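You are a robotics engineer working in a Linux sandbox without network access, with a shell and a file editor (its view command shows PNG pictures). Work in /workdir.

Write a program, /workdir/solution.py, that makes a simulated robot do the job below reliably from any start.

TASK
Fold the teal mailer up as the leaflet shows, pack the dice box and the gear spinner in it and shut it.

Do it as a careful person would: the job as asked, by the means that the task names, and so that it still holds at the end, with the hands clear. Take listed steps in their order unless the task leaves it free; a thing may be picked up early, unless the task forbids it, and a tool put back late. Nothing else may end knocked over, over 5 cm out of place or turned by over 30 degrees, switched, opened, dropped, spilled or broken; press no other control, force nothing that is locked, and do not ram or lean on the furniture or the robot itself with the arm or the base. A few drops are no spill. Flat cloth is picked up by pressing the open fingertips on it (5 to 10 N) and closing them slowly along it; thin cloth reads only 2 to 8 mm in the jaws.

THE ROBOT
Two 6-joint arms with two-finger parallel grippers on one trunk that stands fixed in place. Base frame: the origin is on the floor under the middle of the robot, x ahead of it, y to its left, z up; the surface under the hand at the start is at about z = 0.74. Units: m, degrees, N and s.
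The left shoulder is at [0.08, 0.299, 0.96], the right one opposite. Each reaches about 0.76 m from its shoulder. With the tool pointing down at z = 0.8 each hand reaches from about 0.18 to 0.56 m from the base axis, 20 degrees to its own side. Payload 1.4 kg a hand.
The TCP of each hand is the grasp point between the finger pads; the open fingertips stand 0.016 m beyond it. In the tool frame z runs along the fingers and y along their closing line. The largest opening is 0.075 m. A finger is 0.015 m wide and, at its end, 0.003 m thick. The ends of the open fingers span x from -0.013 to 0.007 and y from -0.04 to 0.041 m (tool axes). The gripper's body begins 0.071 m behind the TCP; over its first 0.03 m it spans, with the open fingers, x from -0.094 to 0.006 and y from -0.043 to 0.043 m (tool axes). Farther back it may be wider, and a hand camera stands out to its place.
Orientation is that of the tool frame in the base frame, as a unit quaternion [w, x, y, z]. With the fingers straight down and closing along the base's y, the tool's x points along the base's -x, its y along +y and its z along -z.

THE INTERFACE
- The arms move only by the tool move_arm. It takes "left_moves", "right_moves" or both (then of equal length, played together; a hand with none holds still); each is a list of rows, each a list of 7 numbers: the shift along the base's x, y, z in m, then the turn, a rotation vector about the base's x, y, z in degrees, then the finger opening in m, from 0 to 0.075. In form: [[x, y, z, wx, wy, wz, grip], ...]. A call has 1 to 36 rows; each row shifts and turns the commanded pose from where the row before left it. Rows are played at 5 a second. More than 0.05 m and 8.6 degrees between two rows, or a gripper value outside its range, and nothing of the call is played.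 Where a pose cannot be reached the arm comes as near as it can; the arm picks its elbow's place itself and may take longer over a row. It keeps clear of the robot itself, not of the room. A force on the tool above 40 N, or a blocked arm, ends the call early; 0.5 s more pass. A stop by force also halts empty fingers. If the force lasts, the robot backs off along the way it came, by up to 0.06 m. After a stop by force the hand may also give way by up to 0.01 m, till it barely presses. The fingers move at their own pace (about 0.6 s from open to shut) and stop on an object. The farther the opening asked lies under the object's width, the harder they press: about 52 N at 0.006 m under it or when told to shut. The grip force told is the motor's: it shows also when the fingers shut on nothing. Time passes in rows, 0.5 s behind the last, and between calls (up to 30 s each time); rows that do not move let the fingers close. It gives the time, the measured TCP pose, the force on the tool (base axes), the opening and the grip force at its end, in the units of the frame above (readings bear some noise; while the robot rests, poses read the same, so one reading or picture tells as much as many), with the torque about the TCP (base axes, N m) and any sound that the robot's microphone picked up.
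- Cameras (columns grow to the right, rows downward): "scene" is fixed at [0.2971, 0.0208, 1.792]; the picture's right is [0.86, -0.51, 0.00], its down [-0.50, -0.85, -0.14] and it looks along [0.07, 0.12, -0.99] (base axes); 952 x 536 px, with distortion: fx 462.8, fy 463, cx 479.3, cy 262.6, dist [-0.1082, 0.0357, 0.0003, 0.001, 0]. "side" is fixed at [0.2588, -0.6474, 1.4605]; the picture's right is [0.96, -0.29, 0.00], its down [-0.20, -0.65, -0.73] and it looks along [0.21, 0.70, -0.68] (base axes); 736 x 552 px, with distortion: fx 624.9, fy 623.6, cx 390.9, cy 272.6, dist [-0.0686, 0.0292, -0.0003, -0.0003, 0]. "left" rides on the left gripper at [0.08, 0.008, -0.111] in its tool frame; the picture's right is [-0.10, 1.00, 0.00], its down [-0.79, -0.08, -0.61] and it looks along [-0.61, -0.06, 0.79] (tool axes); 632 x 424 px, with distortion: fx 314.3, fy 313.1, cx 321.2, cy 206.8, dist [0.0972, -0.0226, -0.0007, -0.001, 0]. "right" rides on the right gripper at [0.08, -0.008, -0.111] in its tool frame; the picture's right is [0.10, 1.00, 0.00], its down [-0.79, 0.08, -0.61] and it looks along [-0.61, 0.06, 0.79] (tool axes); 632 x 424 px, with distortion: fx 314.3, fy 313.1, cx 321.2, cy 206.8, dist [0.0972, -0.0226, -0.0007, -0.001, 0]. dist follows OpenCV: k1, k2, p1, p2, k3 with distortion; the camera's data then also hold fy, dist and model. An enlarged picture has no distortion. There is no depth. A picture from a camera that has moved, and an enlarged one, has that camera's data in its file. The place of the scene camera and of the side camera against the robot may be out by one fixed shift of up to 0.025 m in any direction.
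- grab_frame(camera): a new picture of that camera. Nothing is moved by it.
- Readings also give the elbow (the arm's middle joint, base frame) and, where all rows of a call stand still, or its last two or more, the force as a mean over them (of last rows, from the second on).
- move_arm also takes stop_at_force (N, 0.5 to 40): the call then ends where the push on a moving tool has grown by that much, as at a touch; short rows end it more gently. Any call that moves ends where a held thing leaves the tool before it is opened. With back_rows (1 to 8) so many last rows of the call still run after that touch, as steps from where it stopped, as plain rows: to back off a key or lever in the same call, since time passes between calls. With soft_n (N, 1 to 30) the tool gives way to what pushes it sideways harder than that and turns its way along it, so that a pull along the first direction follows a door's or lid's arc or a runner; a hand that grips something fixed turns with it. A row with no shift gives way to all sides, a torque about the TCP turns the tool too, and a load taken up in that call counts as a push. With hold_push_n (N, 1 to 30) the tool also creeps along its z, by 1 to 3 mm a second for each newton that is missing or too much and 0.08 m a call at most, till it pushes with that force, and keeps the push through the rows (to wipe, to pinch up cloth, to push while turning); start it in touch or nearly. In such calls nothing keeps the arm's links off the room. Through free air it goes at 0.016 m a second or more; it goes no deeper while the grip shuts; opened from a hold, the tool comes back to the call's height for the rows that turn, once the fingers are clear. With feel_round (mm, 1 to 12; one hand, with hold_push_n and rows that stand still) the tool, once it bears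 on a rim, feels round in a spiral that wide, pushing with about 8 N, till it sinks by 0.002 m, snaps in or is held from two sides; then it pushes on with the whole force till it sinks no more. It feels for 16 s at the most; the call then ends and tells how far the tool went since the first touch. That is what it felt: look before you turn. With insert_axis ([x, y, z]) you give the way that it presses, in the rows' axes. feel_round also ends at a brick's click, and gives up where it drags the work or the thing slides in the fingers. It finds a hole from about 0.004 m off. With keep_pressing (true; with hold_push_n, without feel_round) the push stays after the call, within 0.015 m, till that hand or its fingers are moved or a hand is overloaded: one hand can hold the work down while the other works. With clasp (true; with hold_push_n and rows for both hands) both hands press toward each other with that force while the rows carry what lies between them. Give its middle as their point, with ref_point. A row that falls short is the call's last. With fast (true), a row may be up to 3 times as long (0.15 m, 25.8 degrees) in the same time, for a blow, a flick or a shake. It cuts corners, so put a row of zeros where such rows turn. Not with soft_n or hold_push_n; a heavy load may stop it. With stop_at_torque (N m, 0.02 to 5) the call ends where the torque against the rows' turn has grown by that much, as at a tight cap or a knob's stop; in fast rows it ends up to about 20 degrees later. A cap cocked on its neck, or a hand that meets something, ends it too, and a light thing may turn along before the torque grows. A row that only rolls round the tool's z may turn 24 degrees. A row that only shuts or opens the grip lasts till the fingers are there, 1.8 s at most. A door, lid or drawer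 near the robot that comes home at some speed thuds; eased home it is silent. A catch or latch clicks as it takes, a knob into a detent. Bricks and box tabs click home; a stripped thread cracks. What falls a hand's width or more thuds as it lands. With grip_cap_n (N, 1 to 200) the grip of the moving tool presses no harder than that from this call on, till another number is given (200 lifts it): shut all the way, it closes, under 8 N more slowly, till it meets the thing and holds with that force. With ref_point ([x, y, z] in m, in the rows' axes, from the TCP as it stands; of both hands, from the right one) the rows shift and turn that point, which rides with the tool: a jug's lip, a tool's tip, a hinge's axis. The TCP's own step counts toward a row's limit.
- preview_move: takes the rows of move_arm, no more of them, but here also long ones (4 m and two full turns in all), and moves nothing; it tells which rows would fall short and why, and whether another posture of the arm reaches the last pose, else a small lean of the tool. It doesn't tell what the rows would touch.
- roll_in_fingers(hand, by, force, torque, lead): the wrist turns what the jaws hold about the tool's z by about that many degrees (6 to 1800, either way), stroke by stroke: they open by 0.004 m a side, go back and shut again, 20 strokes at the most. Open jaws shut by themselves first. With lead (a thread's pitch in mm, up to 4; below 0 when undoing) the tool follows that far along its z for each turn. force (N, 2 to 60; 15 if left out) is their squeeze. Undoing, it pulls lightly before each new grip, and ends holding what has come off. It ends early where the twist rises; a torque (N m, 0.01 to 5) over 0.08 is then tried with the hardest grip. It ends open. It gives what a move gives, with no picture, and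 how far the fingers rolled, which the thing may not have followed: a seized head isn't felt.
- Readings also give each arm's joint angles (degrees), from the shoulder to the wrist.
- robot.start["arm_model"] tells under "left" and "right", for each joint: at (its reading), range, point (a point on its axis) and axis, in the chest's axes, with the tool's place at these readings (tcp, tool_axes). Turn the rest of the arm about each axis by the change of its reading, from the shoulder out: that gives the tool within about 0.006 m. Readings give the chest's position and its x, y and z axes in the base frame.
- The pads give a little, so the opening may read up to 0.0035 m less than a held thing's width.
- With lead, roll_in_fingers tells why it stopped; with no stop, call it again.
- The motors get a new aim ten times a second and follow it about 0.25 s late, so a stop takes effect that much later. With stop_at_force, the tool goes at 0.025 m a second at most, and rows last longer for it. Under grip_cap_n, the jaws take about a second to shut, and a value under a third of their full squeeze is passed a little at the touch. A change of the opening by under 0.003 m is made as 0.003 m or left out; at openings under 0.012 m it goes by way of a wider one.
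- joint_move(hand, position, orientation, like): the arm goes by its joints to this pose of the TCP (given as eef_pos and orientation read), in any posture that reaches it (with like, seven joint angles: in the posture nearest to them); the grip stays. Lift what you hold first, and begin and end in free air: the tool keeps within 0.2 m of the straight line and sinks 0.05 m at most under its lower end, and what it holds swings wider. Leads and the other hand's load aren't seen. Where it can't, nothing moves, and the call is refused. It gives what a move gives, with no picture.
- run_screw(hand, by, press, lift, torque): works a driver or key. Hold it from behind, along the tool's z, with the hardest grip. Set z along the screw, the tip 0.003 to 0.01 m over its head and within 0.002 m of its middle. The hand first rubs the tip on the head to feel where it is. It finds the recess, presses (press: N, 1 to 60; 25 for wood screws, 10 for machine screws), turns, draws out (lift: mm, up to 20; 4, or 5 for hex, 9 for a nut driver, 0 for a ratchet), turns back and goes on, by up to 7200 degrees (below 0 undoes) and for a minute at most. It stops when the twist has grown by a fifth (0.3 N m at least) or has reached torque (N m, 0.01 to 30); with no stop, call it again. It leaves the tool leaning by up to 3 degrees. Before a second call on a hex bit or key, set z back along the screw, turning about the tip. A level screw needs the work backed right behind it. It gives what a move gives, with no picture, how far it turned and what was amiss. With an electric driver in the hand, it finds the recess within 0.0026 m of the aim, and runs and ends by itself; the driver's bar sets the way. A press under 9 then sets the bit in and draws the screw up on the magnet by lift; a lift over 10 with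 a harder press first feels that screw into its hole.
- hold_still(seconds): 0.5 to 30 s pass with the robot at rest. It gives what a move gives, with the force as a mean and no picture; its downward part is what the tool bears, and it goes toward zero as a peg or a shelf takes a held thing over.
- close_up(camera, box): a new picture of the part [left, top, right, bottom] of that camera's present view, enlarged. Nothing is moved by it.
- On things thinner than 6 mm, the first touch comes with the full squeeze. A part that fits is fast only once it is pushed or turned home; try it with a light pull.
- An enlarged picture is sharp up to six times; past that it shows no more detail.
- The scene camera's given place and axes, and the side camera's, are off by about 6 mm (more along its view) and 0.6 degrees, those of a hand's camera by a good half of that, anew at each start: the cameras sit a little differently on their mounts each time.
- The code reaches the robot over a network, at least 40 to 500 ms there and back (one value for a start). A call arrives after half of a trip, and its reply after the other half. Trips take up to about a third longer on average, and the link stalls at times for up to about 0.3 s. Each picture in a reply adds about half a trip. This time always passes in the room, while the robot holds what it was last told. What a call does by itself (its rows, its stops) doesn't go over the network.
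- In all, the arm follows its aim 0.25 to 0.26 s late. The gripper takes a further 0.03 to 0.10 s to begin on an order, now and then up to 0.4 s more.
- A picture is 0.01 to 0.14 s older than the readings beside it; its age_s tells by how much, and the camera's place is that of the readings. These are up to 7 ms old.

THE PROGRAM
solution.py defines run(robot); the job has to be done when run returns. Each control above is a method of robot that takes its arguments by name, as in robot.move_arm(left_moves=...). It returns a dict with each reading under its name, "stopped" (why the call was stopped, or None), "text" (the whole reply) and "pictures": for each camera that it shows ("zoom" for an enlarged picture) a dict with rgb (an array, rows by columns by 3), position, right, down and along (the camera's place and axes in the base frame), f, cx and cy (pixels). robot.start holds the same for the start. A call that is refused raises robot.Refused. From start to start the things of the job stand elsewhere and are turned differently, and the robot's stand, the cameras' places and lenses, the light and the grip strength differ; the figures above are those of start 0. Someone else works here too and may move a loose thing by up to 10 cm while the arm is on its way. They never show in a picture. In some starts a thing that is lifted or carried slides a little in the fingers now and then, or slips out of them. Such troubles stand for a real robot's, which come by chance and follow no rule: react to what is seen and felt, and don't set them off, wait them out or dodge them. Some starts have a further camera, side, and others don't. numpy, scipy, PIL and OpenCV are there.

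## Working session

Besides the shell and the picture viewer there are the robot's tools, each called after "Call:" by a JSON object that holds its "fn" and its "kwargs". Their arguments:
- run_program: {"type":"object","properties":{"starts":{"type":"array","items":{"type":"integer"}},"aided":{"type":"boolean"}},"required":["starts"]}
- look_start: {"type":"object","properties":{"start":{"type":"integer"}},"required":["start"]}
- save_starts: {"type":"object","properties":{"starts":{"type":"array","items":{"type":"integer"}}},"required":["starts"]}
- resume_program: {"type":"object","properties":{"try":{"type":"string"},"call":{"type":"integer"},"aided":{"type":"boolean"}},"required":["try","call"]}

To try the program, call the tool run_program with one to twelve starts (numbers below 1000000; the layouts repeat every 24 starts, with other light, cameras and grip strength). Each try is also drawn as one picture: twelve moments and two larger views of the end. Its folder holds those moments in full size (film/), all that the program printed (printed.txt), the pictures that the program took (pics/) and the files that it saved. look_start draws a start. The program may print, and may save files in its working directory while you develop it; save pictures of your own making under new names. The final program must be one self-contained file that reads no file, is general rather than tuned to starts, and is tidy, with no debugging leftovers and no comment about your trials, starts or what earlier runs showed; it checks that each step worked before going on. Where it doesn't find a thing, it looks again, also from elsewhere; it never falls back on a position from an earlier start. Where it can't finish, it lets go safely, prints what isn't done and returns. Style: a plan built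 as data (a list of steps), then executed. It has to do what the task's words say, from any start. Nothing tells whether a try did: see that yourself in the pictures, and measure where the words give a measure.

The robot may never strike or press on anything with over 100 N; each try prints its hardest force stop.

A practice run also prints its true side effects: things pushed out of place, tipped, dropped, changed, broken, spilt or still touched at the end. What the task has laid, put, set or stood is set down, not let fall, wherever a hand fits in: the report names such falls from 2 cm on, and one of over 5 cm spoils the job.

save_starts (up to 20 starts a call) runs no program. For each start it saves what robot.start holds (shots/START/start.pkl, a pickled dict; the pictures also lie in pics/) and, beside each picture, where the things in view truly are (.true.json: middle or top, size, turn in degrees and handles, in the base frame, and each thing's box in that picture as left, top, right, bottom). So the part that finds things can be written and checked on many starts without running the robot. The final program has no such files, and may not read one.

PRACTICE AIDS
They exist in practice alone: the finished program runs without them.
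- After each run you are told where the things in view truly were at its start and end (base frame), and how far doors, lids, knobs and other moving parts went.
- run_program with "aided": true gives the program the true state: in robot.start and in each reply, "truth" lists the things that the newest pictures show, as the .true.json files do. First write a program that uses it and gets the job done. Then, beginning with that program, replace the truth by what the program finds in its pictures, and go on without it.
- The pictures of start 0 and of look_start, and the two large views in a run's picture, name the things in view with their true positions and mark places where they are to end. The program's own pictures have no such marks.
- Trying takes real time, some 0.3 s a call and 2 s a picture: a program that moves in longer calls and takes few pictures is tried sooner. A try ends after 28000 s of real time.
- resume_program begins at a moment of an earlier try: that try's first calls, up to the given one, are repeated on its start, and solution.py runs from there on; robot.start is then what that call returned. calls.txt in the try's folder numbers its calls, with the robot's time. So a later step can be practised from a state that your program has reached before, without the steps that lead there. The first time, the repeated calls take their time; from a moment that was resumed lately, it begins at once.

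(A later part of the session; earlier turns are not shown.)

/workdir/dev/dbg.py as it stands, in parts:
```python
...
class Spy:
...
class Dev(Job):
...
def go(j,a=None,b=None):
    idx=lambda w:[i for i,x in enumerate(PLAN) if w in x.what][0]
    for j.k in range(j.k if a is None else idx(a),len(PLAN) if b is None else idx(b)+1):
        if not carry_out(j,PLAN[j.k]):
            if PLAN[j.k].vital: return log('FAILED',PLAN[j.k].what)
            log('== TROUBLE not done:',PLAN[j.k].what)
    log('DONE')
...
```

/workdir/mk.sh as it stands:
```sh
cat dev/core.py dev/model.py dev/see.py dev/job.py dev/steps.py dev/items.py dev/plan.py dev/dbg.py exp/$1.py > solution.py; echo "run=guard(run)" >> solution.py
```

```bash
cd /workdir && cat dev/core.py
```

```text
import contextlib
import copy
from collections import namedtuple

import cv2
import numpy as np
from scipy.optimize import least_squares
from scipy.spatial.transform import Rotation, Slerp

MM = 0.001
TABLE = 0.74
CARD = 2.7 * MM
SIDES = ("left", "right")
JOINTS = [0, 1, 3, 4, 5, 6]


def turn(vector):
    """Rotation matrix of a rotation vector in degrees."""
    return Rotation.from_rotvec(np.radians(np.asarray(vector, float))).as_matrix()


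def turn_of(matrix):
    """Rotation vector in degrees of a rotation matrix."""
    return np.degrees(Rotation.from_matrix(matrix).as_rotvec())


def frame(rotation=None, place=(0, 0, 0)):
    T = np.eye(4)
    if rotation is not None:
        T[:3, :3] = rotation
    T[:3, 3] = place
    return T


def inverse(T):
    return frame(T[:3, :3].T, -T[:3, :3].T @ T[:3, 3])


def apply(T, points):
    return np.asarray(points, float) @ T[:3, :3].T + T[:3, 3]


def orthonormal(matrix):
    u, _, v = np.linalg.svd(matrix)
    return u @ v


def blend(A, B, t):
    return frame(turn(t * turn_of(B[:3, :3] @ A[:3, :3].T)) @ A[:3, :3], A[:3, 3] + t * (B[:3, 3] - A[:3, 3]))


def gap(A, B):
    """Shift (m) and turn (rad) that take pose B to pose A."""
    return np.r_[A[:3, 3] - B[:3, 3], np.radians(turn_of(A[:3, :3] @ B[:3, :3].T))]


def nudged(T, step):
    return frame(turn(np.degrees(step[3:])) @ T[:3, :3], T[:3, 3] + step[:3])


# ---------------------------------------------------------------- cameras

class View:
    """A picture with its lens and the camera's pose."""

    def __init__(self, picture, pose=None, bodies=()):
        self.rgb = picture["rgb"]
        self.f = np.array([picture["f"], picture.get("fy", picture["f"])], float)
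        self.c = np.array([picture["cx"], picture["cy"]], float)
        self.dist = np.array(picture.get("dist", np.zeros(5)), float)
        told = frame(orthonormal(np.c_[picture["right"], picture["down"], picture["along"]]), picture["position"])
        self.pose = told if pose is None else pose
        self.smooth = cv2.GaussianBlur(self.rgb.astype("f4"), (0, 0), 0.7)
        self.green = self.smooth[..., 1] - self.smooth[..., 0]
        self.teal = np.clip(self.green / (self.smooth[..., :2].sum(2) + 12) / 0.3, 0, 1)
        self.hide(bodies)

    def hide(self, bodies):
        """Leave out the picture's border and what lies behind these convex bodies."""
        free = np.zeros(self.teal.shape, "u1")
        free[4:-4, 4:-4] = 1
        for corners in bodies:
            if ((corners - self.pose[:3, 3]) @ self.pose[:3, 2]).min() > 0.01:
                cv2.fillConvexPoly(free, cv2.convexHull(self.project(corners).astype("i4")), 0)
        self.free = free.astype("f4")
        self.coarse = cv2.resize((2 * self.teal - 1) * self.free, None, fx=0.25, fy=0.25, interpolation=cv2.INTER_AREA)

    def project(self, points, pose=None):
        pose = self.pose if pose is None else pose
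        d = (np.asarray(points, float) - pose[:3, 3]) @ pose[:3, :3]
        z = np.maximum(d[..., 2], 1e-3)
        x, y = d[..., 0] / z, d[..., 1] / z
        k1, k2, p1, p2, k3 = self.dist
        r2 = np.minimum(x * x + y * y, 3.0)
        k = 1 + r2 * (k1 + r2 * (k2 + r2 * k3))
        return np.stack([x * k + 2 * p1 * x * y + p2 * (r2 + 2 * x * x),
                         y * k + p1 * (r2 + 2 * y * y) + 2 * p2 * x * y], -1) * self.f + self.c

    def on_level(self, pixels, z):
        """The points at height z that these pixels show."""
        K = np.array([[self.f[0], 0, self.c[0]], [0, self.f[1], self.c[1]], [0, 0, 1]])
        xy = cv2.undistortPoints(np.asarray(pixels, float).reshape(-1, 1, 2), K, self.dist).reshape(-1, 2)
        rays = np.c_[xy, np.ones(len(xy))] @ self.pose[:3, :3].T
        return self.pose[:3, 3] + rays * ((z - self.pose[2, 3]) / rays[:, 2:])

    def sample(self, pixels, image=None):
        pixels = np.clip(pixels, -1e4, 1e4).astype("f4")
        return cv2.remap(self.smooth if image is None else image, pixels[..., 0], pixels[..., 1],
                         cv2.INTER_LINEAR, borderValue=(np.nan,) * 3)


def edge_normals(view, points, along, outward, pose=None):
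    """Pixels of edge points and the edges' outward unit normals in the picture."""
    uv = view.project(points, pose)
    t = view.project(points + along * MM, pose) - uv
    n = np.c_[-t[:, 1], t[:, 0]] / (np.linalg.norm(t, axis=1)[:, None] + 1e-9)
    side = ((view.project(points + outward * MM, pose) - uv) * n).sum(1)
    return uv, n * np.where(side < 0, -1, 1)[:, None]


def peak(score):
    """Index of each row's maximum, to a fraction, and its height."""
    i = np.arange(len(score))
    k = np.clip(score.argmax(1), 1, score.shape[1] - 2)
    a, b, c = score[i, k - 1], score[i, k], score[i, k + 1]
    part = np.where((a > 0) & (c > 0), 0.5 * (a - c) / np.minimum(a - 2 * b + c, -1e-6), 0)
    return k + np.clip(part, -1, 1), b


def pixel_slope(view, points, normals, pose=None):
    """Pixels that the points move along their normals for each metre that they are shifted along x, y and z."""
    uv = view.project(points, pose)
    return np.stack([((view.project(points + 1e-4 * e, pose) - uv) * normals).sum(1) * 1e4 for e in np.eye(3)], 1)


FINGER_EDGES = [  # from, to (x, y beyond the pad, z in mm), number of points, outward direction
    ((5.06, 3.93, 13), (4.85, 7.29, -5), 8, (0, 1, 0)),
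    ((4.99, 9.14, -13), (4.82, 19.8, -38), 10, (0, 1, 0)),
    ((1.98, 0.45, 16.17), (-5.02, 0.48, 16.14), 3, (0, -1, 0)),
    ((-10.32, 0.57, 11.98), (-21.47, 0.76, 0), 6, (0, -1, 0)),
    ((-25.09, 1.08, -4.02), (-43.5, 2.38, -24.03), 8, (0, -1, 0)),
    ((5.1, 1.0, 16.02), (5.1, 1.8, 16.02), 3, (1, 0, 1)),
]


def fit_mount(views, mount):
    """The hand camera's pose in the tool frame, from the outline of the wide open fingers."""
    points, along, outward = [], [], []
    for sign in (1, -1):
        for a, b, n, out in FINGER_EDGES:
            flip = np.array([1, sign, 1])
            points += list((np.linspace(a, b, n) + [0, 37.5, 0]) * flip * MM)
            along += [np.subtract(b, a) * flip / np.linalg.norm(np.subtract(b, a))] * n
            outward += [np.multiply(out, flip)] * n
    points, along, outward = np.array(points) - mount[:3, 3], np.array(along), np.array(outward, float)
    view, light = views[0], np.max([v.smooth.mean(2) for v in views], 0)
    prior = np.diag(1 / np.r_[[3 * MM] * 3, [np.radians(0.3)] * 3] ** 2)
    camera, error = frame(mount[:3, :3]), np.eye(4)
    for reach in (22, 18, 14, 10, 8, 6, 4, 3, 3, 3):
        here = apply(error, points)
        uv, n = edge_normals(view, here, along, outward, camera)
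        steps = np.arange(-reach - 1, reach + 1.01, 0.5)
        profile = view.sample(uv[:, None] + steps[None, :, None] * n[:, None], light)
        k, height = peak(np.nan_to_num(profile[:, 4:] - profile[:, :-4]))
        miss, slope = 0.5 * k - reach, pixel_slope(view, here, n, camera)
        J, step = np.c_[slope, np.cross(here - error[:3, 3], slope)], np.zeros(6)
        for _ in range(5):
            w = (height > 8) / (1 + ((miss - J @ step) / (reach / 6)) ** 2) / (reach / 8) ** 2
            step = np.linalg.solve(J.T @ (J * w[:, None]) + prior, J.T @ (w * miss) - prior @ gap(error, np.eye(4)))
        error = nudged(error, step)
    return frame(None, mount[:3, 3]) @ inverse(error) @ camera


# ---------------------------------------------------------------- the arms

class Arm:
    """Kinematics of one arm, with what has been learnt about the errors of its readings."""

    STIFFNESS = np.array([80, 80, 80, 10, 10, 10.0])
    MASSES = (1.47, 0.98, 0.47, 0.4, 0.6)
    ERROR_MEAN = np.r_[np.zeros(6), [0.05] * 6, [0.15] * 6, -0.14, [-0.04] * 5]
    ERROR_SPREAD = np.r_[0.7, 0.7, 0.7, 2, 2, 2, 0.01, 0.08, 0.15, 0.3, 0.6, 0.6, [0.1] * 6, [0.04] * 6]
    TOOL_SPREAD = np.r_[[1.5 * MM] * 3, [np.radians(0.2)] * 3]

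    def __init__(self, start, side):
        model = start["arm_model"][side]
        chest = frame(orthonormal(np.array(start["chest axes"]).T), start["chest position"])
        self.side = side
        self.q0 = np.radians(np.array(model["at"])[JOINTS])
        self.limits = np.radians(np.array(model["range"])[JOINTS])
        self.axes = np.array(model["axis"])[JOINTS] @ chest[:3, :3].T
        self.axes /= np.linalg.norm(self.axes, axis=1)[:, None]
        self.points = apply(chest, np.array(model["point"])[JOINTS])
        self.home = chest @ frame(orthonormal(np.array(model["tool_axes"]).T), model["tcp"])
        self.cross = [np.cross(np.eye(3), a) for a in self.axes]
        self.errors = self.ERROR_MEAN.copy()
        self.tool = np.zeros(6)
        self.heading = np.zeros(6)
        self.lead = np.radians(np.outer([-1, 1], [0.17, 0.6, 0.4, 0.2, 0.35, 0.25]))
        self.q = self.q0.copy()
        self.read(start)
        self.mount = inverse(self.reading) @ View(start["pictures"][side]).pose
        self.aim = self.reading
        self.goal = self.q.copy()
        self.push = np.zeros(6)
        self.load = np.zeros(6)
        self.grip = min(start[side + "_width"], 0.075)

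    def chain(self, q):
        """Tool pose, joint axes and points on them."""
        R, t = np.eye(3), np.zeros(3)
        axes, points = np.empty((6, 3)), np.empty((6, 3))
        for i, (d, K) in enumerate(zip(q - self.q0, self.cross)):
            axes[i], points[i] = R @ self.axes[i], R @ self.points[i] + t
            R = R @ (np.eye(3) + np.sin(d) * K + (1 - np.cos(d)) * K @ K)
            t = points[i] - R @ self.points[i]
        return frame(R, t) @ self.home, axes, points

    def jacobian(self, q):
        T, axes, points = self.chain(q)
        return T, np.vstack([np.cross(axes, T[:3, 3] - points).T, axes.T])

    def features(self, q, heading):
        """What each joint's error depends on: nothing, the torque that it bears, its sign, the last motion."""
        T, axes, p = self.chain(q)
        centres = np.array([(p[1] + p[2]) / 2, (p[2] + p[3]) / 2, p[4], p[5], apply(T, [-0.043, 0, -0.08])])
        torque = -np.cross(axes, T[:3, 3] - p) @ self.load[:3] - axes @ self.load[3:]
        for j in range(1, 6):
            arm = (np.array(self.MASSES[j - 1:])[:, None] * (centres[j - 1:] - p[j])).sum(0)
            torque[j] += 9.81 * (axes[j, 1] * arm[0] - axes[j, 0] * arm[1])
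        return np.array([np.ones(6), torque, np.tanh(torque / 0.1), heading])

    def joint_error(self, q, heading):
        return np.radians((self.features(q, heading) * self.errors.reshape(4, 6)).sum(0))

    def true_pose(self, q, heading):
        return self.chain(q + self.joint_error(q, heading))[0] @ nudged(np.eye(4), self.tool)

    def solve(self, T, q, steps=40):
        """Joint angles near q that put the bare chain at T, and what is left over in m."""
        weight = np.array([1, 1, 1, 0.2, 0.2, 0.2])
        for _ in range(steps):
            now, J = self.jacobian(q)
            e, J = gap(T, now) * weight, J * weight[:, None]
            if np.abs(e).max() < 2e-5:
                break
            d = np.linalg.solve(J.T @ J + 1e-4 * np.eye(6), J.T @ e)
            q = np.clip(q + d * min(1, 0.4 / (np.abs(d).max() + 1e-12)), self.limits[:, 0], self.limits[:, 1])
        return q, float(np.linalg.norm(e))

    def joints_for(self, T, q, heading):
        """The joint readings at which the tool truly is at T."""
        error = self.joint_error(q, heading)
        q, left = self.solve(T @ inverse(nudged(np.eye(4), self.tool)), q + error)
        return q - self.joint_error(q - error, heading), left

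    def strain(self, q, load):
        """How far the joints have to be led for the tool to exert this force and torque, short of what counts as a blocked arm."""
        J = self.jacobian(q)[1]
        strain = J.T @ load / self.STIFFNESS
        return strain / max(1, np.degrees(np.abs(strain).max()) / 11, np.linalg.norm(J[:3] @ strain) / 0.107)

    def read(self, reply):
        w, x, y, z = reply[self.side + "_orientation"]
        self.reading = frame(Rotation.from_quat([x, y, z, w]).as_matrix(), reply[self.side + "_eef_pos"])
        q = np.radians(np.array(reply[self.side + "_joint angles"])[JOINTS])
        self.heading = np.clip(self.heading + np.degrees(q - self.q) / 0.15, -1, 1)
        self.q = q
        self.force = np.array(reply[self.side + "_force"])
        self.width = reply[self.side + "_width"]

    def slacken(self):
        """Note that the robot now aims the hand where it is."""
        self.aim, self.goal, self.push, self.load = self.reading, self.q.copy(), np.zeros(6), np.zeros(6)

    @property
    def pose(self):
        return self.true_pose(self.q, self.heading)

    def bodies(self):
        """The corners of the fingers and of the gripper's body, with a margin."""
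        cuts = [[(x, self.width / MM / 2 + y, z) for x in (7, heel) for y in (-2, thick)] for z, heel, thick in ((18, -9, 5), (-13, -36, 11), (-66, -94, 34))]
        parts = [np.multiply(a + b, [1, sign, 1]) for a, b in zip(cuts, cuts[1:]) for sign in (1, -1)]
        parts.append([(x, y, z) for x in (9, -96) for y in (-62, 62) for z in (-58, -100)])
        return [apply(self.pose, np.array(corners) * MM) for corners in parts]


def calibrate(arms, sightings, mailer):
    """Fit both arms' errors to sightings (side, joints, heading, tool pose on the mailer); gives the mailer's pose."""
    starts = {"left": 0, "right": 30}
    spread = np.r_[np.tile(np.r_[Arm.ERROR_SPREAD, Arm.TOOL_SPREAD], 2), 0.1, 0.1, 0.3]
    noise = np.r_[[0.7 * MM] * 3, [np.radians(0.13)] * 3]
    for _ in range(4):
        now = np.concatenate([*(np.r_[arms[s].errors - Arm.ERROR_MEAN, arms[s].tool] for s in starts), np.zeros(3)])
        H, g = np.diag(1 / spread ** 2), -now / spread ** 2
        for side, q, heading, seen in sightings:
            arm, k = arms[side], starts[side]
            T, joint = arm.true_pose(q, heading), arm.jacobian(q + arm.joint_error(q, heading))[1]
            J = np.zeros((6, len(spread)))
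            J[:, k:k + 24] = np.hstack([joint * np.radians(f) for f in arm.features(q, heading)])
            J[:3, k + 24:k + 27] = J[3:, k + 27:k + 30] = T[:3, :3]
            J[0, -3] = J[1, -2] = J[5, -1] = -1
            J[:3, -1] = -np.cross([0, 0, 1], T[:3, 3] - mailer[:3, 3])
            miss = gap(mailer @ seen, T)
            w = 1 / noise ** 2 / (1 + np.mean((miss / noise) ** 2) / 9) ** 0.5
            H += J.T @ (J * w[:, None])
            g += J.T @ (w * miss)
        step = np.linalg.solve(H, g)
        for side, k in starts.items():
            arms[side].errors += step[k:k + 24]
            arms[side].tool += step[k + 24:k + 30]
        mailer = nudged(mailer, np.r_[step[-3:-1], 0, 0, 0, step[-1]])
    return mailer


class Way:
    """A waypoint: the tool's pose (None: stay), the opening, and a force to exert at a point of the tool."""

    def __init__(self, pose=None, grip=None, force=(0, 0, 0), point=(0, 0, 0.016), rows=1):
        self.pose, self.grip, self.rows = pose, grip, rows
        self.force, self.point = np.array(force, float), np.array(point, float)


class Rig:
    """Both arms, moved by true tool poses."""

    def __init__(self, robot):
        self.robot = robot
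        self.arms = {side: Arm(robot.start, side) for side in SIDES}
        self.lenses = {camera: View(robot.start["pictures"][camera]) for camera in ("scene", *SIDES)}
        self.scene = self.lenses["scene"].pose
        self.time = robot.start["time"]
        self.adrift = False
        self.clicks = 0

    def call(self, name, **arguments):
        reply = getattr(self.robot, name)(**arguments)
        self.clicks += "heard: click" in reply["text"]
        if "left_eef_pos" in reply:
            self.time = reply["time"]
            for arm in self.arms.values():
                arm.read(reply)
        return reply

    def look(self, camera, points=None):
        """A new picture; with points, an enlarged one of the part that holds them."""
        pose = self.arms[camera].pose @ self.arms[camera].mount if camera in SIDES else self.scene
        lens = self.lenses[camera]
        if points is not None:
            pixels = np.clip(lens.project(points, pose), 0, lens.teal.shape[::-1])
            box = [int(v) for v in (*pixels.min(0), *pixels.max(0))]
        if points is None or min(box[2] - box[0], box[3] - box[1]) < 20:
            picture = self.call("grab_frame", camera=camera)["pictures"][camera]
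        else:
            picture = self.call("close_up", camera=camera, box=box)["pictures"]["zoom"]
        return View(picture, pose, [body for arm in self.arms.values() for body in arm.bodies()])

    def rows(self, arm, poses, grips, loads):
        """Rows through true poses; each joint is led by what its friction takes."""
        rows, q, heading = [], arm.goal, arm.heading
        for T, grip, arm.load in zip(poses, grips, loads):
            new, left = arm.joints_for(T, q, heading)
            if left > 0.01:
                raise OutOfReach(f"the {arm.side} hand cannot reach {T[:3, 3].round(3)}")
            heading = np.clip(heading + np.degrees(new - q) / 0.15, -1, 1)
            arm.push = np.clip(arm.push + 8 * (new - q), arm.lead[0], arm.lead[1])
            q = new
            rows += self.rows_to(arm, q + arm.push + arm.strain(q, arm.load), grip)
        arm.goal = q
        return rows

    def rows_to(self, arm, q, grip):
        aim = arm.chain(np.clip(q, arm.limits[:, 0], arm.limits[:, 1]))[0]
        step = gap(aim, arm.aim)
        arm.aim, arm.grip = aim, grip
        n = int(max(np.linalg.norm(step[:3]) / 0.049, np.degrees(np.linalg.norm(step[3:])) / 8.5)) + 1
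        return [[float(v) for v in (*step[:3] / n, *np.degrees(step[3:]) / n, grip)]] * n

    def play(self, rows, **options):
        n = max(len(r) for r in rows.values())
        rows = {s: r + [[0.0] * 6 + [self.arms[s].grip]] * (n - len(r)) for s, r in rows.items()}
        for i in range(0, n, 36):
            reply = self.call("move_arm", **{s + "_moves": r[i:i + 36] for s, r in rows.items()}, **options)
            self.adrift |= bool(reply["stopped"]) or "out of reach" in reply["text"]
            if reply["stopped"]:
                self.take_up(rows)
                if "left the tool" not in reply["stopped"]:
                    raise Trouble(reply["stopped"])
                return False
            for side, arm in self.arms.items():
                short = np.linalg.norm(gap(arm.chain(arm.goal)[0], arm.reading)[:3])
                if f"{side} hand out of reach" in reply["text"] and short > 4 * MM:
                    arm.slacken()
                    return False
        return True

    def take_up(self, moved):
        """A stop leaves both hands slack where they are; one that was holding the work takes up its aim again."""
        rows = {}
        for side, arm in self.arms.items():
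            if side in moved:
                arm.slacken()
            else:
                arm.aim = arm.reading
                rows[side + "_moves"] = self.rows_to(arm, arm.goal + arm.push + arm.strain(arm.goal, arm.load), arm.grip)
        if rows:
            self.call("move_arm", **rows)

    def anchor(self):
        """In free air: tell the robot outright where the hands are aimed, should its aims have drifted from these."""
        for side, arm in self.arms.items():
            if self.adrift or np.degrees(np.abs(arm.goal - arm.q)).max() > 1.5:
                x, y, z, w = Rotation.from_matrix(arm.aim[:3, :3]).as_quat().tolist()
                self.call("joint_move", hand=side, position=arm.aim[:3, 3].tolist(), orientation=[w, x, y, z], like=np.insert(np.degrees(arm.goal), 2, 0).tolist())
        self.adrift = False

    def reaches(self, side, poses):
        """Whether the hand can go through these poses, by its own joints' ranges and by the robot's word."""
        arm = self.arms[side]
        q, last, rows = arm.goal, arm.aim, []
        for T in poses:
            q, left = arm.joints_for(T, q, arm.heading)
            spare = np.degrees(np.minimum(q - arm.limits[:, 0], arm.limits[:, 1] - q))
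            if left > 0.001 or spare.min() < 6 or spare[2] < 15 or (arm.chain(q)[0] @ arm.mount)[0, 3] < 0.21:
                return False
            step, last = gap(arm.chain(q)[0], last), arm.chain(q)[0]
            rows.append([*step[:3].tolist(), *np.degrees(step[3:]).tolist(), 0.075])
        return "fall short" not in self.call("preview_move", **{side + "_moves": rows})["text"]

    def move(self, paths, speed=0.15, **options):
        """paths: for each hand a list of ways; the hands pass their waypoints together."""
        arms = {s: self.arms[s] for s in paths}
        last = {s: (a.true_pose(a.goal, a.heading), a.grip, a.load) for s, a in arms.items()}
        poses, grips, loads = ({s: [] for s in paths} for _ in range(3))
        for i in range(max(len(p) for p in paths.values())):
            ends, pivots, n = {}, {}, 1
            for s, path in paths.items():
                way = path[min(i, len(path) - 1)]
                T = last[s][0] if way.pose is None else way.pose
                load = np.r_[way.force, np.cross(T[:3, :3] @ way.point, way.force)]
                ends[s], pivots[s] = (T, last[s][1] if way.grip is None else way.grip, load), frame(None, way.point)
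                step = gap(T @ pivots[s], last[s][0] @ pivots[s])
                length, angle = np.linalg.norm(step[:3]), np.linalg.norm(step[3:])
                n = max(n, way.rows, int(max(length, 0.12 * angle) / (speed / 5) + 0.999), int(np.degrees(angle) / 7.5) + 1)
            for s, pivot in pivots.items():
                poses[s] += [blend(last[s][0] @ pivot, ends[s][0] @ pivot, k / n) @ inverse(pivot) for k in range(1, n + 1)]
                grips[s] += [ends[s][1]] * n
                loads[s] += list(np.linspace(last[s][2], ends[s][2], n + 1)[1:])
            last = ends
        drafts = {s: copy.copy(arm) for s, arm in arms.items()}
        rows = {s: self.rows(drafts[s], poses[s], grips[s], loads[s]) for s in paths}
        for s, draft in drafts.items():
            vars(arms[s]).update(vars(draft))
        return self.play(rows, **options)

    def travel(self, poses):
        """Take open hands through free air to these poses: straight if their joints allow it, else by the joints."""
        try:
            self.move({side: [Way(T, 0.075)] for side, T in poses.items()}, 0.3, grip_cap_n=200)
        except OutOfReach:
            self.move({side: [Way(None, 0.075)] for side in poses}, grip_cap_n=200)
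            for side, T in poses.items():
                arm = self.arms[side]
                arm.goal = arm.joints_for(T, arm.q0, arm.heading)[0]
                arm.aim = arm.chain(arm.goal)[0]
        self.anchor()

    def lag(self, side):
        """The shift that the hand lacks to be where it was sent."""
        arm = self.arms[side]
        return gap(arm.chain(arm.goal)[0], arm.chain(arm.q)[0])[:3]


class Trouble(Exception):
    """A step cannot go on as it was meant to."""


class OutOfReach(Trouble):
    """A move was not begun because a hand cannot follow it."""
```

```bash
cd /workdir && cat > exp/g3.py <<'E'
def run(robot):
    go(Dev(Spy(robot)),None,'fold the right wall up and')
E
sh mk.sh g3; grep -n "s:" runs/072_start53/printed.txt | head -30;  grep -n "s:" runs/072_start91/printed.txt | head -30
```

```text
1:0 s: find the flat mailer
2:81 s: set the gear spinner aside
3:112 s: set the dice box aside
4:132 s: turn the flat mailer toward the hands
5:144 s: turn the flat mailer toward the hands
6:156 s: tip a wing up
7:178 s: fold the back wall up
8:235 s: slide the mailer clear of the table's edge
9:250 s: tip the front wall up
10:269 s: fold the front wall up
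11:316 s: draw the mailer to where both hands reach it
12:334 s: fold the left ears in
13:386 s: fold the right ears in
14:453 s: tip the right wall up
15:479 s: tip the right wall up
16:502 s: tip the right wall up
17:526 s: fold the right wall up and roll it in
19:616 s: draw the mailer to where both hands reach it
20:653 s: fold the right wall up and roll it in
22:738 s: draw the mailer to where both hands reach it
23:774 s: fold the right wall up and roll it in
25:861 s: draw the mailer to where both hands reach it
26:895 s: fold the right wall up and roll it in
1:0 s: find the flat mailer
2:81 s: set the gear spinner aside
3:101 s: turn the flat mailer toward the hands
4:114 s: turn the flat mailer toward the hands
5:127 s: turn the flat mailer toward the hands
6:140 s: turn the flat mailer toward the hands
7:153 s: turn the flat mailer toward the hands
8:165 s: turn the flat mailer toward the hands
9:178 s: turn the flat mailer toward the hands
10:190 s: turn the flat mailer toward the hands
11:201 s: tip a wing up
12:221 s: fold the back wall up
13:275 s: slide the mailer clear of the table's edge
14:290 s: tip the front wall up
15:308 s: fold the front wall up
16:355 s: draw the mailer to where both hands reach it
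17:372 s: fold the left ears in
18:421 s: fold the right ears in
19:476 s: tip the right wall up
20:498 s: tip the right wall up
21:518 s: fold the right wall up and roll it in
23:607 s: fold the right wall up and roll it in
25:708 s: fold the right wall up and roll it in
27:807 s: draw the mailer to where both hands reach it
28:839 s: fold the right wall up and roll it in
```

Call:
{"fn": "save_starts", "kwargs": {"starts": [53,91]}}

```text
shots/53: start.pkl, pics/000_scene.true.json, pics/000_right.true.json, pics/000_left.true.json, pics/000_side.true.json
shots/91: start.pkl, pics/000_scene.true.json, pics/000_right.true.json, pics/000_left.true.json, pics/000_side.true.json
```

Call:
{"fn": "run_program", "kwargs": {"starts": [53,91], "aided": true}}

```text
start 53: the program ran to its end; ended at 957 s after 519 calls; force stops 0; side effects: none; picture: runs/074_start53/film.png
truly, at the start (base frame, m): teal mailer middle [0.438, 0.014, 0.741], turned -119.0 degrees; dice box middle [0.403, -0.302, 0.749], turned -179.0 degrees; teal mailer inside top [0.442, 0.012, 0.743], turned -119.0 degrees; gear spinner middle [0.409, 0.218, 0.748], turned -177.0 degrees; teal mailer right inner wall middle [0.351, -0.145, 0.741], turned to -0.0 degrees (shut 90.0, open 0.0); teal mailer right wall top middle [0.367, -0.116, 0.741], turned to -0.0 degrees (shut 90.0, open 0.0); teal mailer right outer wall middle [0.383, -0.086, 0.741], turned to -0.0 degrees (shut 90.0, open 0.0); teal mailer right back ear middle [0.459, -0.115, 0.741], turned to 0.0 degrees (shut 90.0, open 0.0); teal mailer right front ear middle [0.318, -0.037, 0.741], turned to -0.0 degrees (shut 90.0, open 0.0); teal mailer right lid wing middle [0.535, -0.147, 0.741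], turned to 0.0 degrees (shut 90.0, open 0.0); teal mailer back wall middle [0.51, -0.026, 0.741], turned to -0.0 degrees (shut 90.0, open 0.0); teal mailer front wall middle [0.366, 0.053, 0.741], turned to 0.0 degrees (shut 90.0, open 0.0); teal mailer lid middle [0.58, -0.065, 0.741], turned to -0.0 degrees (shut 90.0, open 0.0); teal mailer tuck flap middle [0.648, -0.102, 0.741], turned to -0.0 degrees (shut 90.0, open 0.0); teal mailer left back ear middle [0.558, 0.065, 0.741], turned to 0.0 degrees (shut 90.0, open 0.0); teal mailer left outer wall middle [0.493, 0.114, 0.741], turned to -0.0 degrees (shut 90.0, open 0.0)
truly, at the end (base frame, m): teal mailer middle [0.403, 0.025, 0.741], turned -92.0 degrees; dice box middle [0.431, -0.454, 0.749], turned -179.0 degrees; teal mailer inside top [0.407, 0.025, 0.743], turned -92.0 degrees; gear spinner middle [0.424, 0.461, 0.748], turned -163.0 degrees; teal mailer left lid wing middle [0.501, 0.115, 0.844], turned to 0.0 degrees (shut 90.0, open 0.0); teal mailer right lid wing middle [0.49, -0.073, 0.845], turned to 5.6 degrees (shut 90.0, open 0.0); teal mailer right inner wall middle [0.397, -0.121, 0.777], turned to 87.8 degrees (shut 90.0, open 0.0); teal mailer left front ear middle [0.372, 0.113, 0.774], turned to 73.6 degrees (shut 90.0, open 0.0); teal mailer left inner wall middle [0.411, 0.206, 0.742], turned to -0.0 degrees (shut 90.0, open 0.0); teal mailer left wall top middle [0.409, 0.173, 0.742], turned to 0.1 degrees (shut 90.0, open 0.0); teal mailer tuck flap middle [0.528, 0.02, 0.914], turned to 0.1 degrees (shut 90.0, open 0.0); teal mailer left back ear middle [0.447, 0.103, 0.777], turned to 90.3 degrees (shut 90.0, open 0.0); teal mailer right wall top middle [0.397, -0.122, 0.747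], turned to 7.6 degrees (shut 90.0, open 0.0); teal mailer right front ear middle [0.362, -0.065, 0.773], turned to 57.2 degrees (shut 90.0, open 0.0); teal mailer left outer wall middle [0.408, 0.139, 0.742], turned to 0.0 degrees (shut 90.0, open 0.0); teal mailer right back ear middle [0.44, -0.058, 0.777], turned to 85.9 degrees (shut 90.0, open 0.0)
truly, parts that move: teal mailer right inner wall turns from 90 (shut) to 0 (open) degrees: -0 at the start, -0.2 to 154.3 on the way, 87.8 at the end; teal mailer right wall top turns from 90 (shut) to 0 (open) degrees: -0 at the start, -0.3 to 21.5 on the way, 7.6 at the end; teal mailer right outer wall turns from 90 (shut) to 0 (open) degrees: -0 at the start, -1.4 to 22.1 on the way, 4.2 at the end; teal mailer right back ear turns from 90 (shut) to 0 (open) degrees: 0 at the start, 0 to 163.6 on the way, 85.9 at the end; teal mailer right front ear turns from 90 (shut) to 0 (open) degrees: -0 at the start, -19.7 to 170.5 on the way, 57.2 at the end; teal mailer right lid wing turns from 90 (shut) to 0 (open) degrees: 0 at the start, -1.6 to 22.7 on the way, 5.6 at the end; teal mailer back wall turns from 90 (shut) to 0 (open) degrees: -0 at the start, -0 to 130 on the way, 72.4 at the end; teal mailer front wall turns from 90 (shut) to 0 (open) degrees: 0 at the start, 0 to 143.4 on the way, 82.5 at the end
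0 s: find the flat mailer
80 s: set the gear spinner aside
99 s: set the dice box aside
118 s: turn the flat mailer toward the hands
131 s: turn the flat mailer toward the hands
143 s: tip a wing up
164 s: fold the back wall up
220 s: slide the mailer clear of the table's edge
236 s: tip the front wall up
255 s: fold the front wall up
302 s: draw the mailer to where both hands reach it
319 s: fold the left ears in
370 s: fold the right ears in
431 s: tip the right wall up
458 s: tip the right wall up
481 s: tip the right wall up
502 s: fold the right wall up and roll it in
  broken off: the right wall does not roll in
591 s: draw the mailer to where both hands reach it
628 s: fold the right wall up and roll it in
  broken off: the right wall does not roll in
715 s: draw the mailer to where both hands reach it
750 s: fold the right wall up and roll it in
  broken off: the right wall does not roll in
837 s: draw the mailer to where both hands reach it
870 s: fold the right wall up and roll it in
  broken off: the right wall does not roll in

start 91: the program ran to its end; ended at 615 s after 390 calls; force stops 0; side effects: none; picture: runs/074_start91/film.png
truly, at the start (base frame, m): teal mailer middle [0.512, -0.184, 0.741], turned 66.0 degrees; dice box middle [0.615, -0.467, 0.749], turned -5.0 degrees; teal mailer inside top [0.509, -0.183, 0.743], turned 66.0 degrees; gear spinner middle [0.413, 0.067, 0.748], turned -147.0 degrees; teal mailer left inner wall middle [0.437, -0.349, 0.741], turned to -0.0 degrees (shut 90.0, open 0.0); teal mailer left wall top middle [0.451, -0.319, 0.741], turned to -0.0 degrees (shut 90.0, open 0.0)
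truly, at the end (base frame, m): teal mailer middle [0.42, -0.033, 0.741], turned -89.0 degrees; dice box middle [0.615, -0.467, 0.749], turned -5.0 degrees; teal mailer inside top [0.424, -0.033, 0.743], turned -89.0 degrees; gear spinner middle [0.435, 0.444, 0.748], turned -114.0 degrees; teal mailer right lid wing middle [0.484, -0.126, 0.852], turned to 0.2 degrees (shut 90.0, open 0.0); teal mailer left lid wing middle [0.478, 0.062, 0.852], turned to 5.7 degrees (shut 90.0, open 0.0); teal mailer right wall top middle [0.422, -0.114, 0.803], turned to 80.4 degrees (shut 90.0, open 0.0); teal mailer tuck flap middle [0.494, -0.032, 0.927], turned to 0.1 degrees (shut 90.0, open 0.0); teal mailer right front ear middle [0.392, -0.114, 0.771], turned to 89.4 degrees (shut 90.0, open 0.0); teal mailer right outer wall middle [0.422, -0.117, 0.772], turned to 89.6 degrees (shut 90.0, open 0.0); teal mailer right inner wall middle [0.422, -0.11, 0.774], turned to 98.8 degrees (shut 90.0, open 0.0); teal mailer left inner wall middle [0.416, 0.147, 0.743], turned to 0.0 degrees (shut 90.0, open 0.0); teal mailer right back ear middle [0.452, -0.113, 0.771], turned to 89.4 degrees (shut 90.0, open 0.0); teal mailer lid middle [0.482, -0.032, 0.852], turned to -7.2 degrees (shut 90.0, open 0.0); teal mailer left wall top middle [0.417, 0.115, 0.742], turned to 0.1 degrees (shut 90.0, open 0.0); teal mailer left front ear middle [0.388, 0.049, 0.771], turned to 81.3 degrees (shut 90.0, open 0.0)
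truly, parts that move: teal mailer left inner wall turns from 90 (shut) to 0 (open) degrees: -0 at the start, -0.1 to -0 on the way, 0 at the end; teal mailer left wall top turns from 90 (shut) to 0 (open) degrees: -0 at the start, -0.2 to 0.1 on the way, 0.1 at the end; teal mailer left back ear turns from 90 (shut) to 0 (open) degrees: 0 at the start, -0.1 to 156.7 on the way, 86.2 at the end; teal mailer left outer wall turns from 90 (shut) to 0 (open) degrees: -0 at the start, -0.6 to 0.8 on the way, 0.7 at the end; teal mailer left lid wing turns from 90 (shut) to 0 (open) degrees: 0 at the start, -2.1 to 21.9 on the way, 5.7 at the end; teal mailer left front ear turns from 90 (shut) to 0 (open) degrees: -0 at the start, -17.1 to 164.3 on the way, 81.3 at the end; teal mailer back wall turns from 90 (shut) to 0 (open) degrees: -0 at the start, -0 to 133.7 on the way, 87.7 at the end; teal mailer lid turns from 90 (shut) to 0 (open) degrees: -0 at the start, -21.3 to 2.6 on the way, -7.2 at the end
0 s: find the flat mailer
82 s: set the gear spinner aside
107 s: turn the flat mailer toward the hands
122 s: turn the flat mailer toward the hands
135 s: turn the flat mailer toward the hands
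148 s: turn the flat mailer toward the hands
160 s: turn the flat mailer toward the hands
172 s: turn the flat mailer toward the hands
185 s: turn the flat mailer toward the hands
196 s: tip a wing up
216 s: fold the back wall up
270 s: slide the mailer clear of the table's edge
284 s: tip the front wall up
302 s: fold the front wall up
348 s: draw the mailer to where both hands reach it
366 s: fold the left ears in
415 s: fold the right ears in
478 s: tip the right wall up
500 s: tip the right wall up
520 s: tip the right wall up
537 s: fold the right wall up and roll it in
```

```bash
cd /workdir && for s in 53 91; do echo == $s; n=$(grep -n "fold the right ears" runs/074_start$s/log.txt | tail -1 | cut -d: -f1); tail -n +$n runs/074_start$s/log.txt | grep -v '^$' | tail -n +9 | head -46 | cut -c1-230; done
```

```text
== 53
[266] 423s eased: rfe=96 | d1,-1,0 R(176,-8,91) F(0,-1,-1) w0
[268] 429s ears:  | d1,0,0
[272] 431s SEE 421,-2,-90 back=55 rfe=96 rbe=92
[272] == tip the right wall up
[281] 458s SEE 420,-5,-90 ri=6(-3)
[281] == tip the right wall up
[290] 481s SEE 420,-8,-90 ri=10(-5)
[290] == tip the right wall up
[299] 502s SEE 419,-13,-90 ri=16(-6)
[299] == fold the right wall up and roll it in
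[304] 516s table at -2.3: ri=16 lfe=88 back=56 | d1,-1,0 R(193,-25,23) F(0,0,4) w75 L(20,1,6) F(0,1,17) w0
[305] 518s under [202.3 -22.5  -0.7]:  | d1,-1,0 R(173,-22,25) F(1,2,-1) w75
[306] 520s up: ri=98 rt=22 ro=22 | d0,-1,0 R(92,1,73) F(3,-3,2) w75
66>71 f2.0 r60; 85>90 f1.3 r59; 104>107 f1.0 r62; 
[310] 527s stop: ro=5 ri=53 | d0,-1,0 R(38,2,87) F(0,-1,0) w75
[311] 529s rest: rt=6 | d0,-1,0 R(146,-8,141) F(-1,-2,0) w75
67>84 f2.0 r48; 100>89 f1.0 r46; 100>89 f2.7 r47; 100>93 f4.0 r46; 100>94 f4.0 r47; 
[318] 540s front shut: front=86 | d0,2,2 R(68,-84,102) F(-1,2,-1) w0
[322] 552s back held: lbe=88 back=87 | d1,2,1[(1, 0)] L(77,23,38) F(-1,0,12) w2
[324] 557s again: ri=102 ro=13 rt=16 | d1,2,1[(1, 0)] R(98,-12,74) F(2,-2,0) w75
[325] 558s bent: lbe=90 ri=143 ro=5 rt=18 | d-1,0,0[(1, 0)] R(84,-16,45) F(1,0,2) w75
[326] 559s rolled175: ri=145 ro=6 rt=15 | d-1,-1,-1[(1, 0)] R(72,-18,43) F(2,0,-1) w59
[327] 560s rolled193: ri=143 | d-1,0,0[(1, 0)] R(69,-16,39) F(0,-1,1) w55
[328] 562s rolled213: ri=146 ro=4 rt=14 | d0,1,0[(1, 0)] R(72,-14,30) F(1,-2,1) w47
[329] 563s rolled230: ri=147 | d0,1,0[(1, 0)] R(77,-11,27) F(1,-1,1) w38
[330] 564s rolled245: ri=152 | d0,1,0[(1, 0)] R(83,-11,21) F(0,0,2) w28
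[331] 565s rolled260: rfe=89 ro=2 ri=154 rt=16 | d0,1,0 R(86,-13,16) F(-2,1,1) w18
[332] 567s shut: rfe=88 lbe=86 ro=4 ri=88 rt=6 front=84 | d5,-2,2[(1, 0)] L(76,19,38) F(1,-1,11) w2
[334] 571s shut: rfe=89 lbe=88 front=88 | d5,-7,0[(1, 0)] R(84,-11,19) F(4,-3,1) w2 L(75,17,38) F(0,-1,13) w2
[336] 575s shut: rfe=86 lbe=86 rbe=85 lo=1 front=84 | d8,-5,3[(2, 1)] R(88,-2,26) F(5,-3,3) w2
[338] 580s shut: rfe=89 lbe=87 front=88 | d6,-9,1[(1, 0)] R(86,-11,20) F(2,-2,1) w2
[339] == TROUBLE the right wall does not roll in
   !! 340 move_arm  left hand out of reach, approached as far as the arm can: row 1 (row 1: the arm would meet the other arm; short by 0.028 m and 5.0 degrees)
   !! 341 move_arm  left hand out of reach, approached as far as the arm can: row 1 (row 1: the arm would meet the other arm; short by 0.022 m and 0.0 degrees)
[349] 591s SEE 394,5,-94 front=84(-3) back=72(-3) lfe=74 lbe=87 rfe=89 rbe=87 ro=4 rt=6(-5) ri=88(+5)
[349] == draw the mailer to where both hands reach it
[353] 626s carried: lfe=74 front=81 back=69 | d1,-2,0
[357] 628s SEE 415,-1,-90 front=81 back=69 rt=6(-5) ri=88(+5)
[357] == fold the right wall up and roll it in
[362] 642s table at -2.1: rbe=87 | d1,-1,0 R(194,-26,23) F(0,0,4) w75 L(20,0,6) F(0,0,14) w0
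[363] 643s under [201.6 -21.5   0.8]: ri=90 ro=6 | d1,-1,0 R(172,-21,27) F(0,1,0) w75
[364] 646s up: ri=116 ro=9 rt=10 | d1,-1,0 R(85,3,78) F(1,-3,0) w75
74>85 f2.0 r60; 99>103 f1.0 r62; 
[367] 652s stop: ri=88 ro=7 | d1,-1,0 R(43,2,88) F(0,-1,0) w75
[368] 654s rest: ri=80 | d1,-1,0 R(146,-9,141) F(-1,0,-1) w75
67>84 f2.0 r48; 100>89 f1.0 r47; 100>89 f2.7 r47; 100>93 f4.0 r47; 100>93 f4.0 r47; 
== 91
[316] 470s eased: rfe=97 | d-2,0,0 R(175,-10,89) F(0,-1,-1) w0
[318] 476s ears:  | d-2,0,0
[322] 478s SEE 421,-3,-91 rfe=97 rbe=92
[322] == tip the right wall up
[331] 500s SEE 421,-7,-90 ERR(0.1,-2.4,0.1) ri=8(-3)
[331] == tip the right wall up
[340] 520s SEE 420,-11,-90 ri=11(-5)
[340] == tip the right wall up
[349] 537s SEE 420,-15,-90 ri=15(-3)
[349] == fold the right wall up and roll it in
[354] 552s table at 0.7: ri=15 lfe=86 back=59 | d-2,0,0 R(194,-27,26) F(0,-2,5) w75 L(24,-7,3) F(0,1,15) w0
[355] 554s under [202.7 -23.2   4.5]:  | d-2,0,0 R(174,-23,31) F(1,1,-2) w75
[356] 556s up: ri=20 rt=10 ro=45 | d-2,1,0 R(103,-1,73) F(7,-4,6) w75
59>59 f2.0 r67; 73>79 f2.0 r67; 93>94 f1.1 r67; 104>101 f1.0 r67; 
[361] 563s stop: front=70 ro=102 rfe=134 rbe=114 | d-2,1,0 R(43,-1,94) F(2,-2,4) w75
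[362] 566s rest: rt=9 rfe=97 rbe=92 ro=52 | d-2,1,0 R(149,-12,139) F(-1,1,-1) w75
63>78 f2.0 r49; 96>89 f1.0 r47; 100>89 f2.0 r47; 100>90 f3.7 r47; 100>90 f4.0 r47; 
[369] 576s front shut: lfe=83 front=85 | d-2,1,0 R(72,-88,102) F(-1,-1,-1) w0
[373] 586s back held: lbe=88 lfe=81 back=86 front=84 | d-1,3,2[(1, 1)] L(78,19,38) F(2,0,12) w2
[375] 591s again: rt=11 ri=23 ro=90 | d-1,3,2[(1, 1)] R(95,-14,78) F(1,0,1) w75
[376] 593s bent: rt=27 ro=90 ri=48 | d-1,3,2[(1, 0)] R(77,-14,55) F(2,0,2) w75
[377] 594s rolled175: rt=38 ri=57 | d-1,4,2[(1, 0)] R(68,-13,52) F(1,1,0) w59
[378] 595s rolled193: rt=50 ri=61 | d-1,4,2[(1, 0)] R(65,-12,45) F(0,0,2) w55
[379] 596s rolled213: rt=66 ri=66 | d-1,4,2[(1, 0)] R(69,-12,36) F(1,-1,2) w47
[380] 597s rolled230: rfe=89 ri=68 ro=88 rt=81 rbe=90 | d-1,4,2[(1, 0)] R(75,-11,29) F(1,-1,2) w38
[381] 598s rolled245: lbe=86 ri=72 rt=86 | d0,5,3[(1, 0)] R(76,-10,26) F(0,0,2) w28
[382] 599s rolled260: ri=83 ro=89 rt=84 rbe=89 | d0,5,3 R(79,-9,26) F(-2,0,5) w18
[383] 602s shut: ri=105 ro=90 rt=75 back=87 | d2,4,2[(1, 1)] R(84,-12,26) F(2,-3,4) w8
   !! 384 move_arm  heard: click
[384] 605s slid: ri=99 rt=81 front=88 | d2,3,2 R(83,-12,15) F(2,0,12) w10 [[437.0, 188.0], [-477.0, 24.0]]
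[385] 609s side:  | d2,4,2[(1, 1)]
[390] 614s SEE 423,-19,-87 front=88 back=88 lfe=81 rfe=89 ro=90 rt=80(+8) ri=99(-7)
DONE
```

```bash
cd /workdir && sed -n 1,40p dev/off.py | cut -c1-220; cat dev/model.py | head -49; nproc
```

```text
# offline harness: exec this, then use start()/ck()
__name__='offline'
import sys,time
for f in('core','model','sim','see','job','steps','items','plan'): exec(compile(open(f'/workdir/dev/{f}.py').read(),f,'exec'))
np.set_printoptions(precision=3,suppress=True,linewidth=200)
Arm.ERROR_MEAN=Arm.ERROR_MEAN*0
def short(n): return ''.join(w[0] for w in n.split()) if ' ' in n else n
def show(a): return ' '.join(f'{short(k)}={v:.0f}' for k,v in a.items() if abs(v)>1.5)
class Off(Job):
    err=np.zeros(3); quiet=False; marks=None
    def see(s,*a,**k):
        T=s.robot.pose; yaw=np.degrees(np.arctan2(T[1,0],T[0,0])); e=s.err*np.random.randn(3)
        s.pose=frame(turn([0,0,yaw+e[2]]),[*(T[:2,3]+e[:2]*MM),TABLE]); s.angles=s.robot.angles
    def note(s,tag):
        r=s.robot; D=inverse(s.pose)@r.pose; s.marks=(s.marks or {})|{tag:len(r.frames)}
        if not s.quiet: print(f'[{len(r.frames)}] {tag}: {show(r.angles)} | d{(D[:3,3]/MM).round(0)} {turn_of(D[:3,:3]).round(0)} R{s.where(1).round(0)} L{s.where(-1).round(0)}\n      ',r.contacts().replace('right ','r')
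    def trace(s,p,goal,angle):
        v=s.where(p.side,p.point)-p.hinge
        if not s.quiet: print(f'{goal:.0f}>{angle:.0f} f{p.force:.1f} r{np.linalg.norm(np.cross(v,p.axis)):.0f}',end='; ')
    def rows(s,arm,poses,grips,loads):
        r=Job.rows(s,arm,poses,grips,loads); m=np.degrees(np.minimum(arm.goal-arm.limits[:,0],arm.limits[:,1]-arm.goal))
        if m.min()<6 and not s.quiet: print('   near limit',arm.side,np.degrees(arm.goal).round(0))
        return r
def _rows_to(s,arm,q,grip):
    r=Job.rows_to(s,arm,q,grip); P=apply(arm.aim,np.array([[85,0,-118],[0,0,16],[-94,43,-80],[-94,-43,-80],[0,60,-70],[0,-60,-70]])*MM)
    c=(np.linalg.norm(np.maximum(P[:,[0,2]]-[.165,.86],0),axis=1)-[.027,0,0,0,0,0]).min(); s.body=min(getattr(s,'body',9),c); return r
Off.rows_to=_rows_to
_note=Off.note
def _n(s,tag):
    if getattr(s,'body',9)<.025 and not s.quiet: print('   BODY margin',round(s.body*1000))
    s.body=9; _note(s,tag)
Off.note=_n
def place(x,y,yaw): return frame(turn([0,0,yaw]),[x,y,TABLE])
def start(**k):
    j=Off(Sim(**k)); j.see(); j.do({1:[REST],-1:[REST]},.3); j.robot.frames=[]; j.robot.touch={}; return j
def film(j,a=0,b=None,**k):
    g=lambda x:(j.marks or {}).get(x,0) if isinstance(x,str) else x
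    j.robot.strip('/workdir/tmp/a.png',max(0,g(a)-1),g(b),**k)
class Dry(Job):
    "kinematics only: margins of the aims to joint limits and body"


# ---------------------------------------------------------------- the mailer's panels

def panel_table():
    """Each panel's parent, a point of its crease, the way it extends from there and its outline, in mm on the flat blank."""
    def both(half):
        return half + [(-x, y) for x, y in half[::-1]]

    table = {
        "base": (None, (0, 0), (0, 1), both([(83.2, -51.5), (83.2, 51.5)])),
        "front": ("base", (0, -51.5), (0, -1), both([(0.1, -101.2), (5.4, -102.6), (9.8, -107.1), (11.3, -112.2), (80.4, -112.2), (80.4, -51.5)])),
        "back": ("base", (0, 51.5), (0, 1), both([(80.4, 51.5), (80.4, 112.5)])),
        "lid": ("back", (0, 112.5), (0, 1), both([(72.6, 112.5), (72.6, 212.1)])),
        "tuck": ("lid", (0, 212.1), (0, 1), both([(67.3, 212.1), (67.3, 244), (65.6, 252.4), (60.8, 259.8), (53.4, 264.6), (45.1, 266.2)]))}
    ear = [(79.85, 54.8), (122.9, 54.8), (126.9, 58.8), (126.9, 94.5), (102.3, 108.7), (79.85, 110.1)]
    wing = [(72.1, 115.3), (82, 117), (88.9, 120), (97.6, 125.5), (106.2, 133.5), (115.7, 145.2), (123.5, 157.3), (123.5, 186.7), (72.1, 205.1)]
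    sided = {
        "front ear": ("front", 79.85, [(x, -y) for x, y in ear[::-1]]),
        "back ear": ("back", 79.85, ear),
        "wing": ("lid", 72.1, wing),
        "outer": ("base", 83.2, [(83.2, -51.4), (89.7, -52.9), (144.4, -52.9), (144.4, 52.9), (89.7, 52.9), (83.2, 51.4)]),
        "top": ("outer", 144.4, [(144.4, -48.6), (151.1, -48.3), (151.1, 48.3), (144.4, 48.6)]),
        "inner": ("top", 151.1, [(151.1, -48.3), (209.6, -45.6), (209.6, 45.6), (151.1, 48.3)])}
    for side, s in (("left", -1), ("right", 1)):
        for name, (parent, x, outline) in sided.items():
            parent = f"{side} {parent}" if parent in sided else parent
            table[f"{side} {name}"] = (parent, (s * x, 0), (s, 0), [(s * u, v) for u, v in outline[::s]])
    return table


PANELS = panel_table()
CREASES = [name for name in PANELS if name != "base"]


def crease_line(name):
    """A point on a panel's crease and the axis that it folds about, on the flat blank."""
    _, (x, y), (u, v), _ = PANELS[name]
    return np.array([x * MM, y * MM, CARD / 2]), np.array([v, -u, 0.0])


def panel_poses(pose, angles):
    """For each panel, the move that takes it from the flat blank to where it is."""
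    poses = {"base": pose}
    for name in CREASES:
        point, axis = crease_line(name)
        R = turn(axis * angles.get(name, 0))
        poses[name] = poses[PANELS[name][0]] @ frame(R, point - R @ point)
    return poses
2
```

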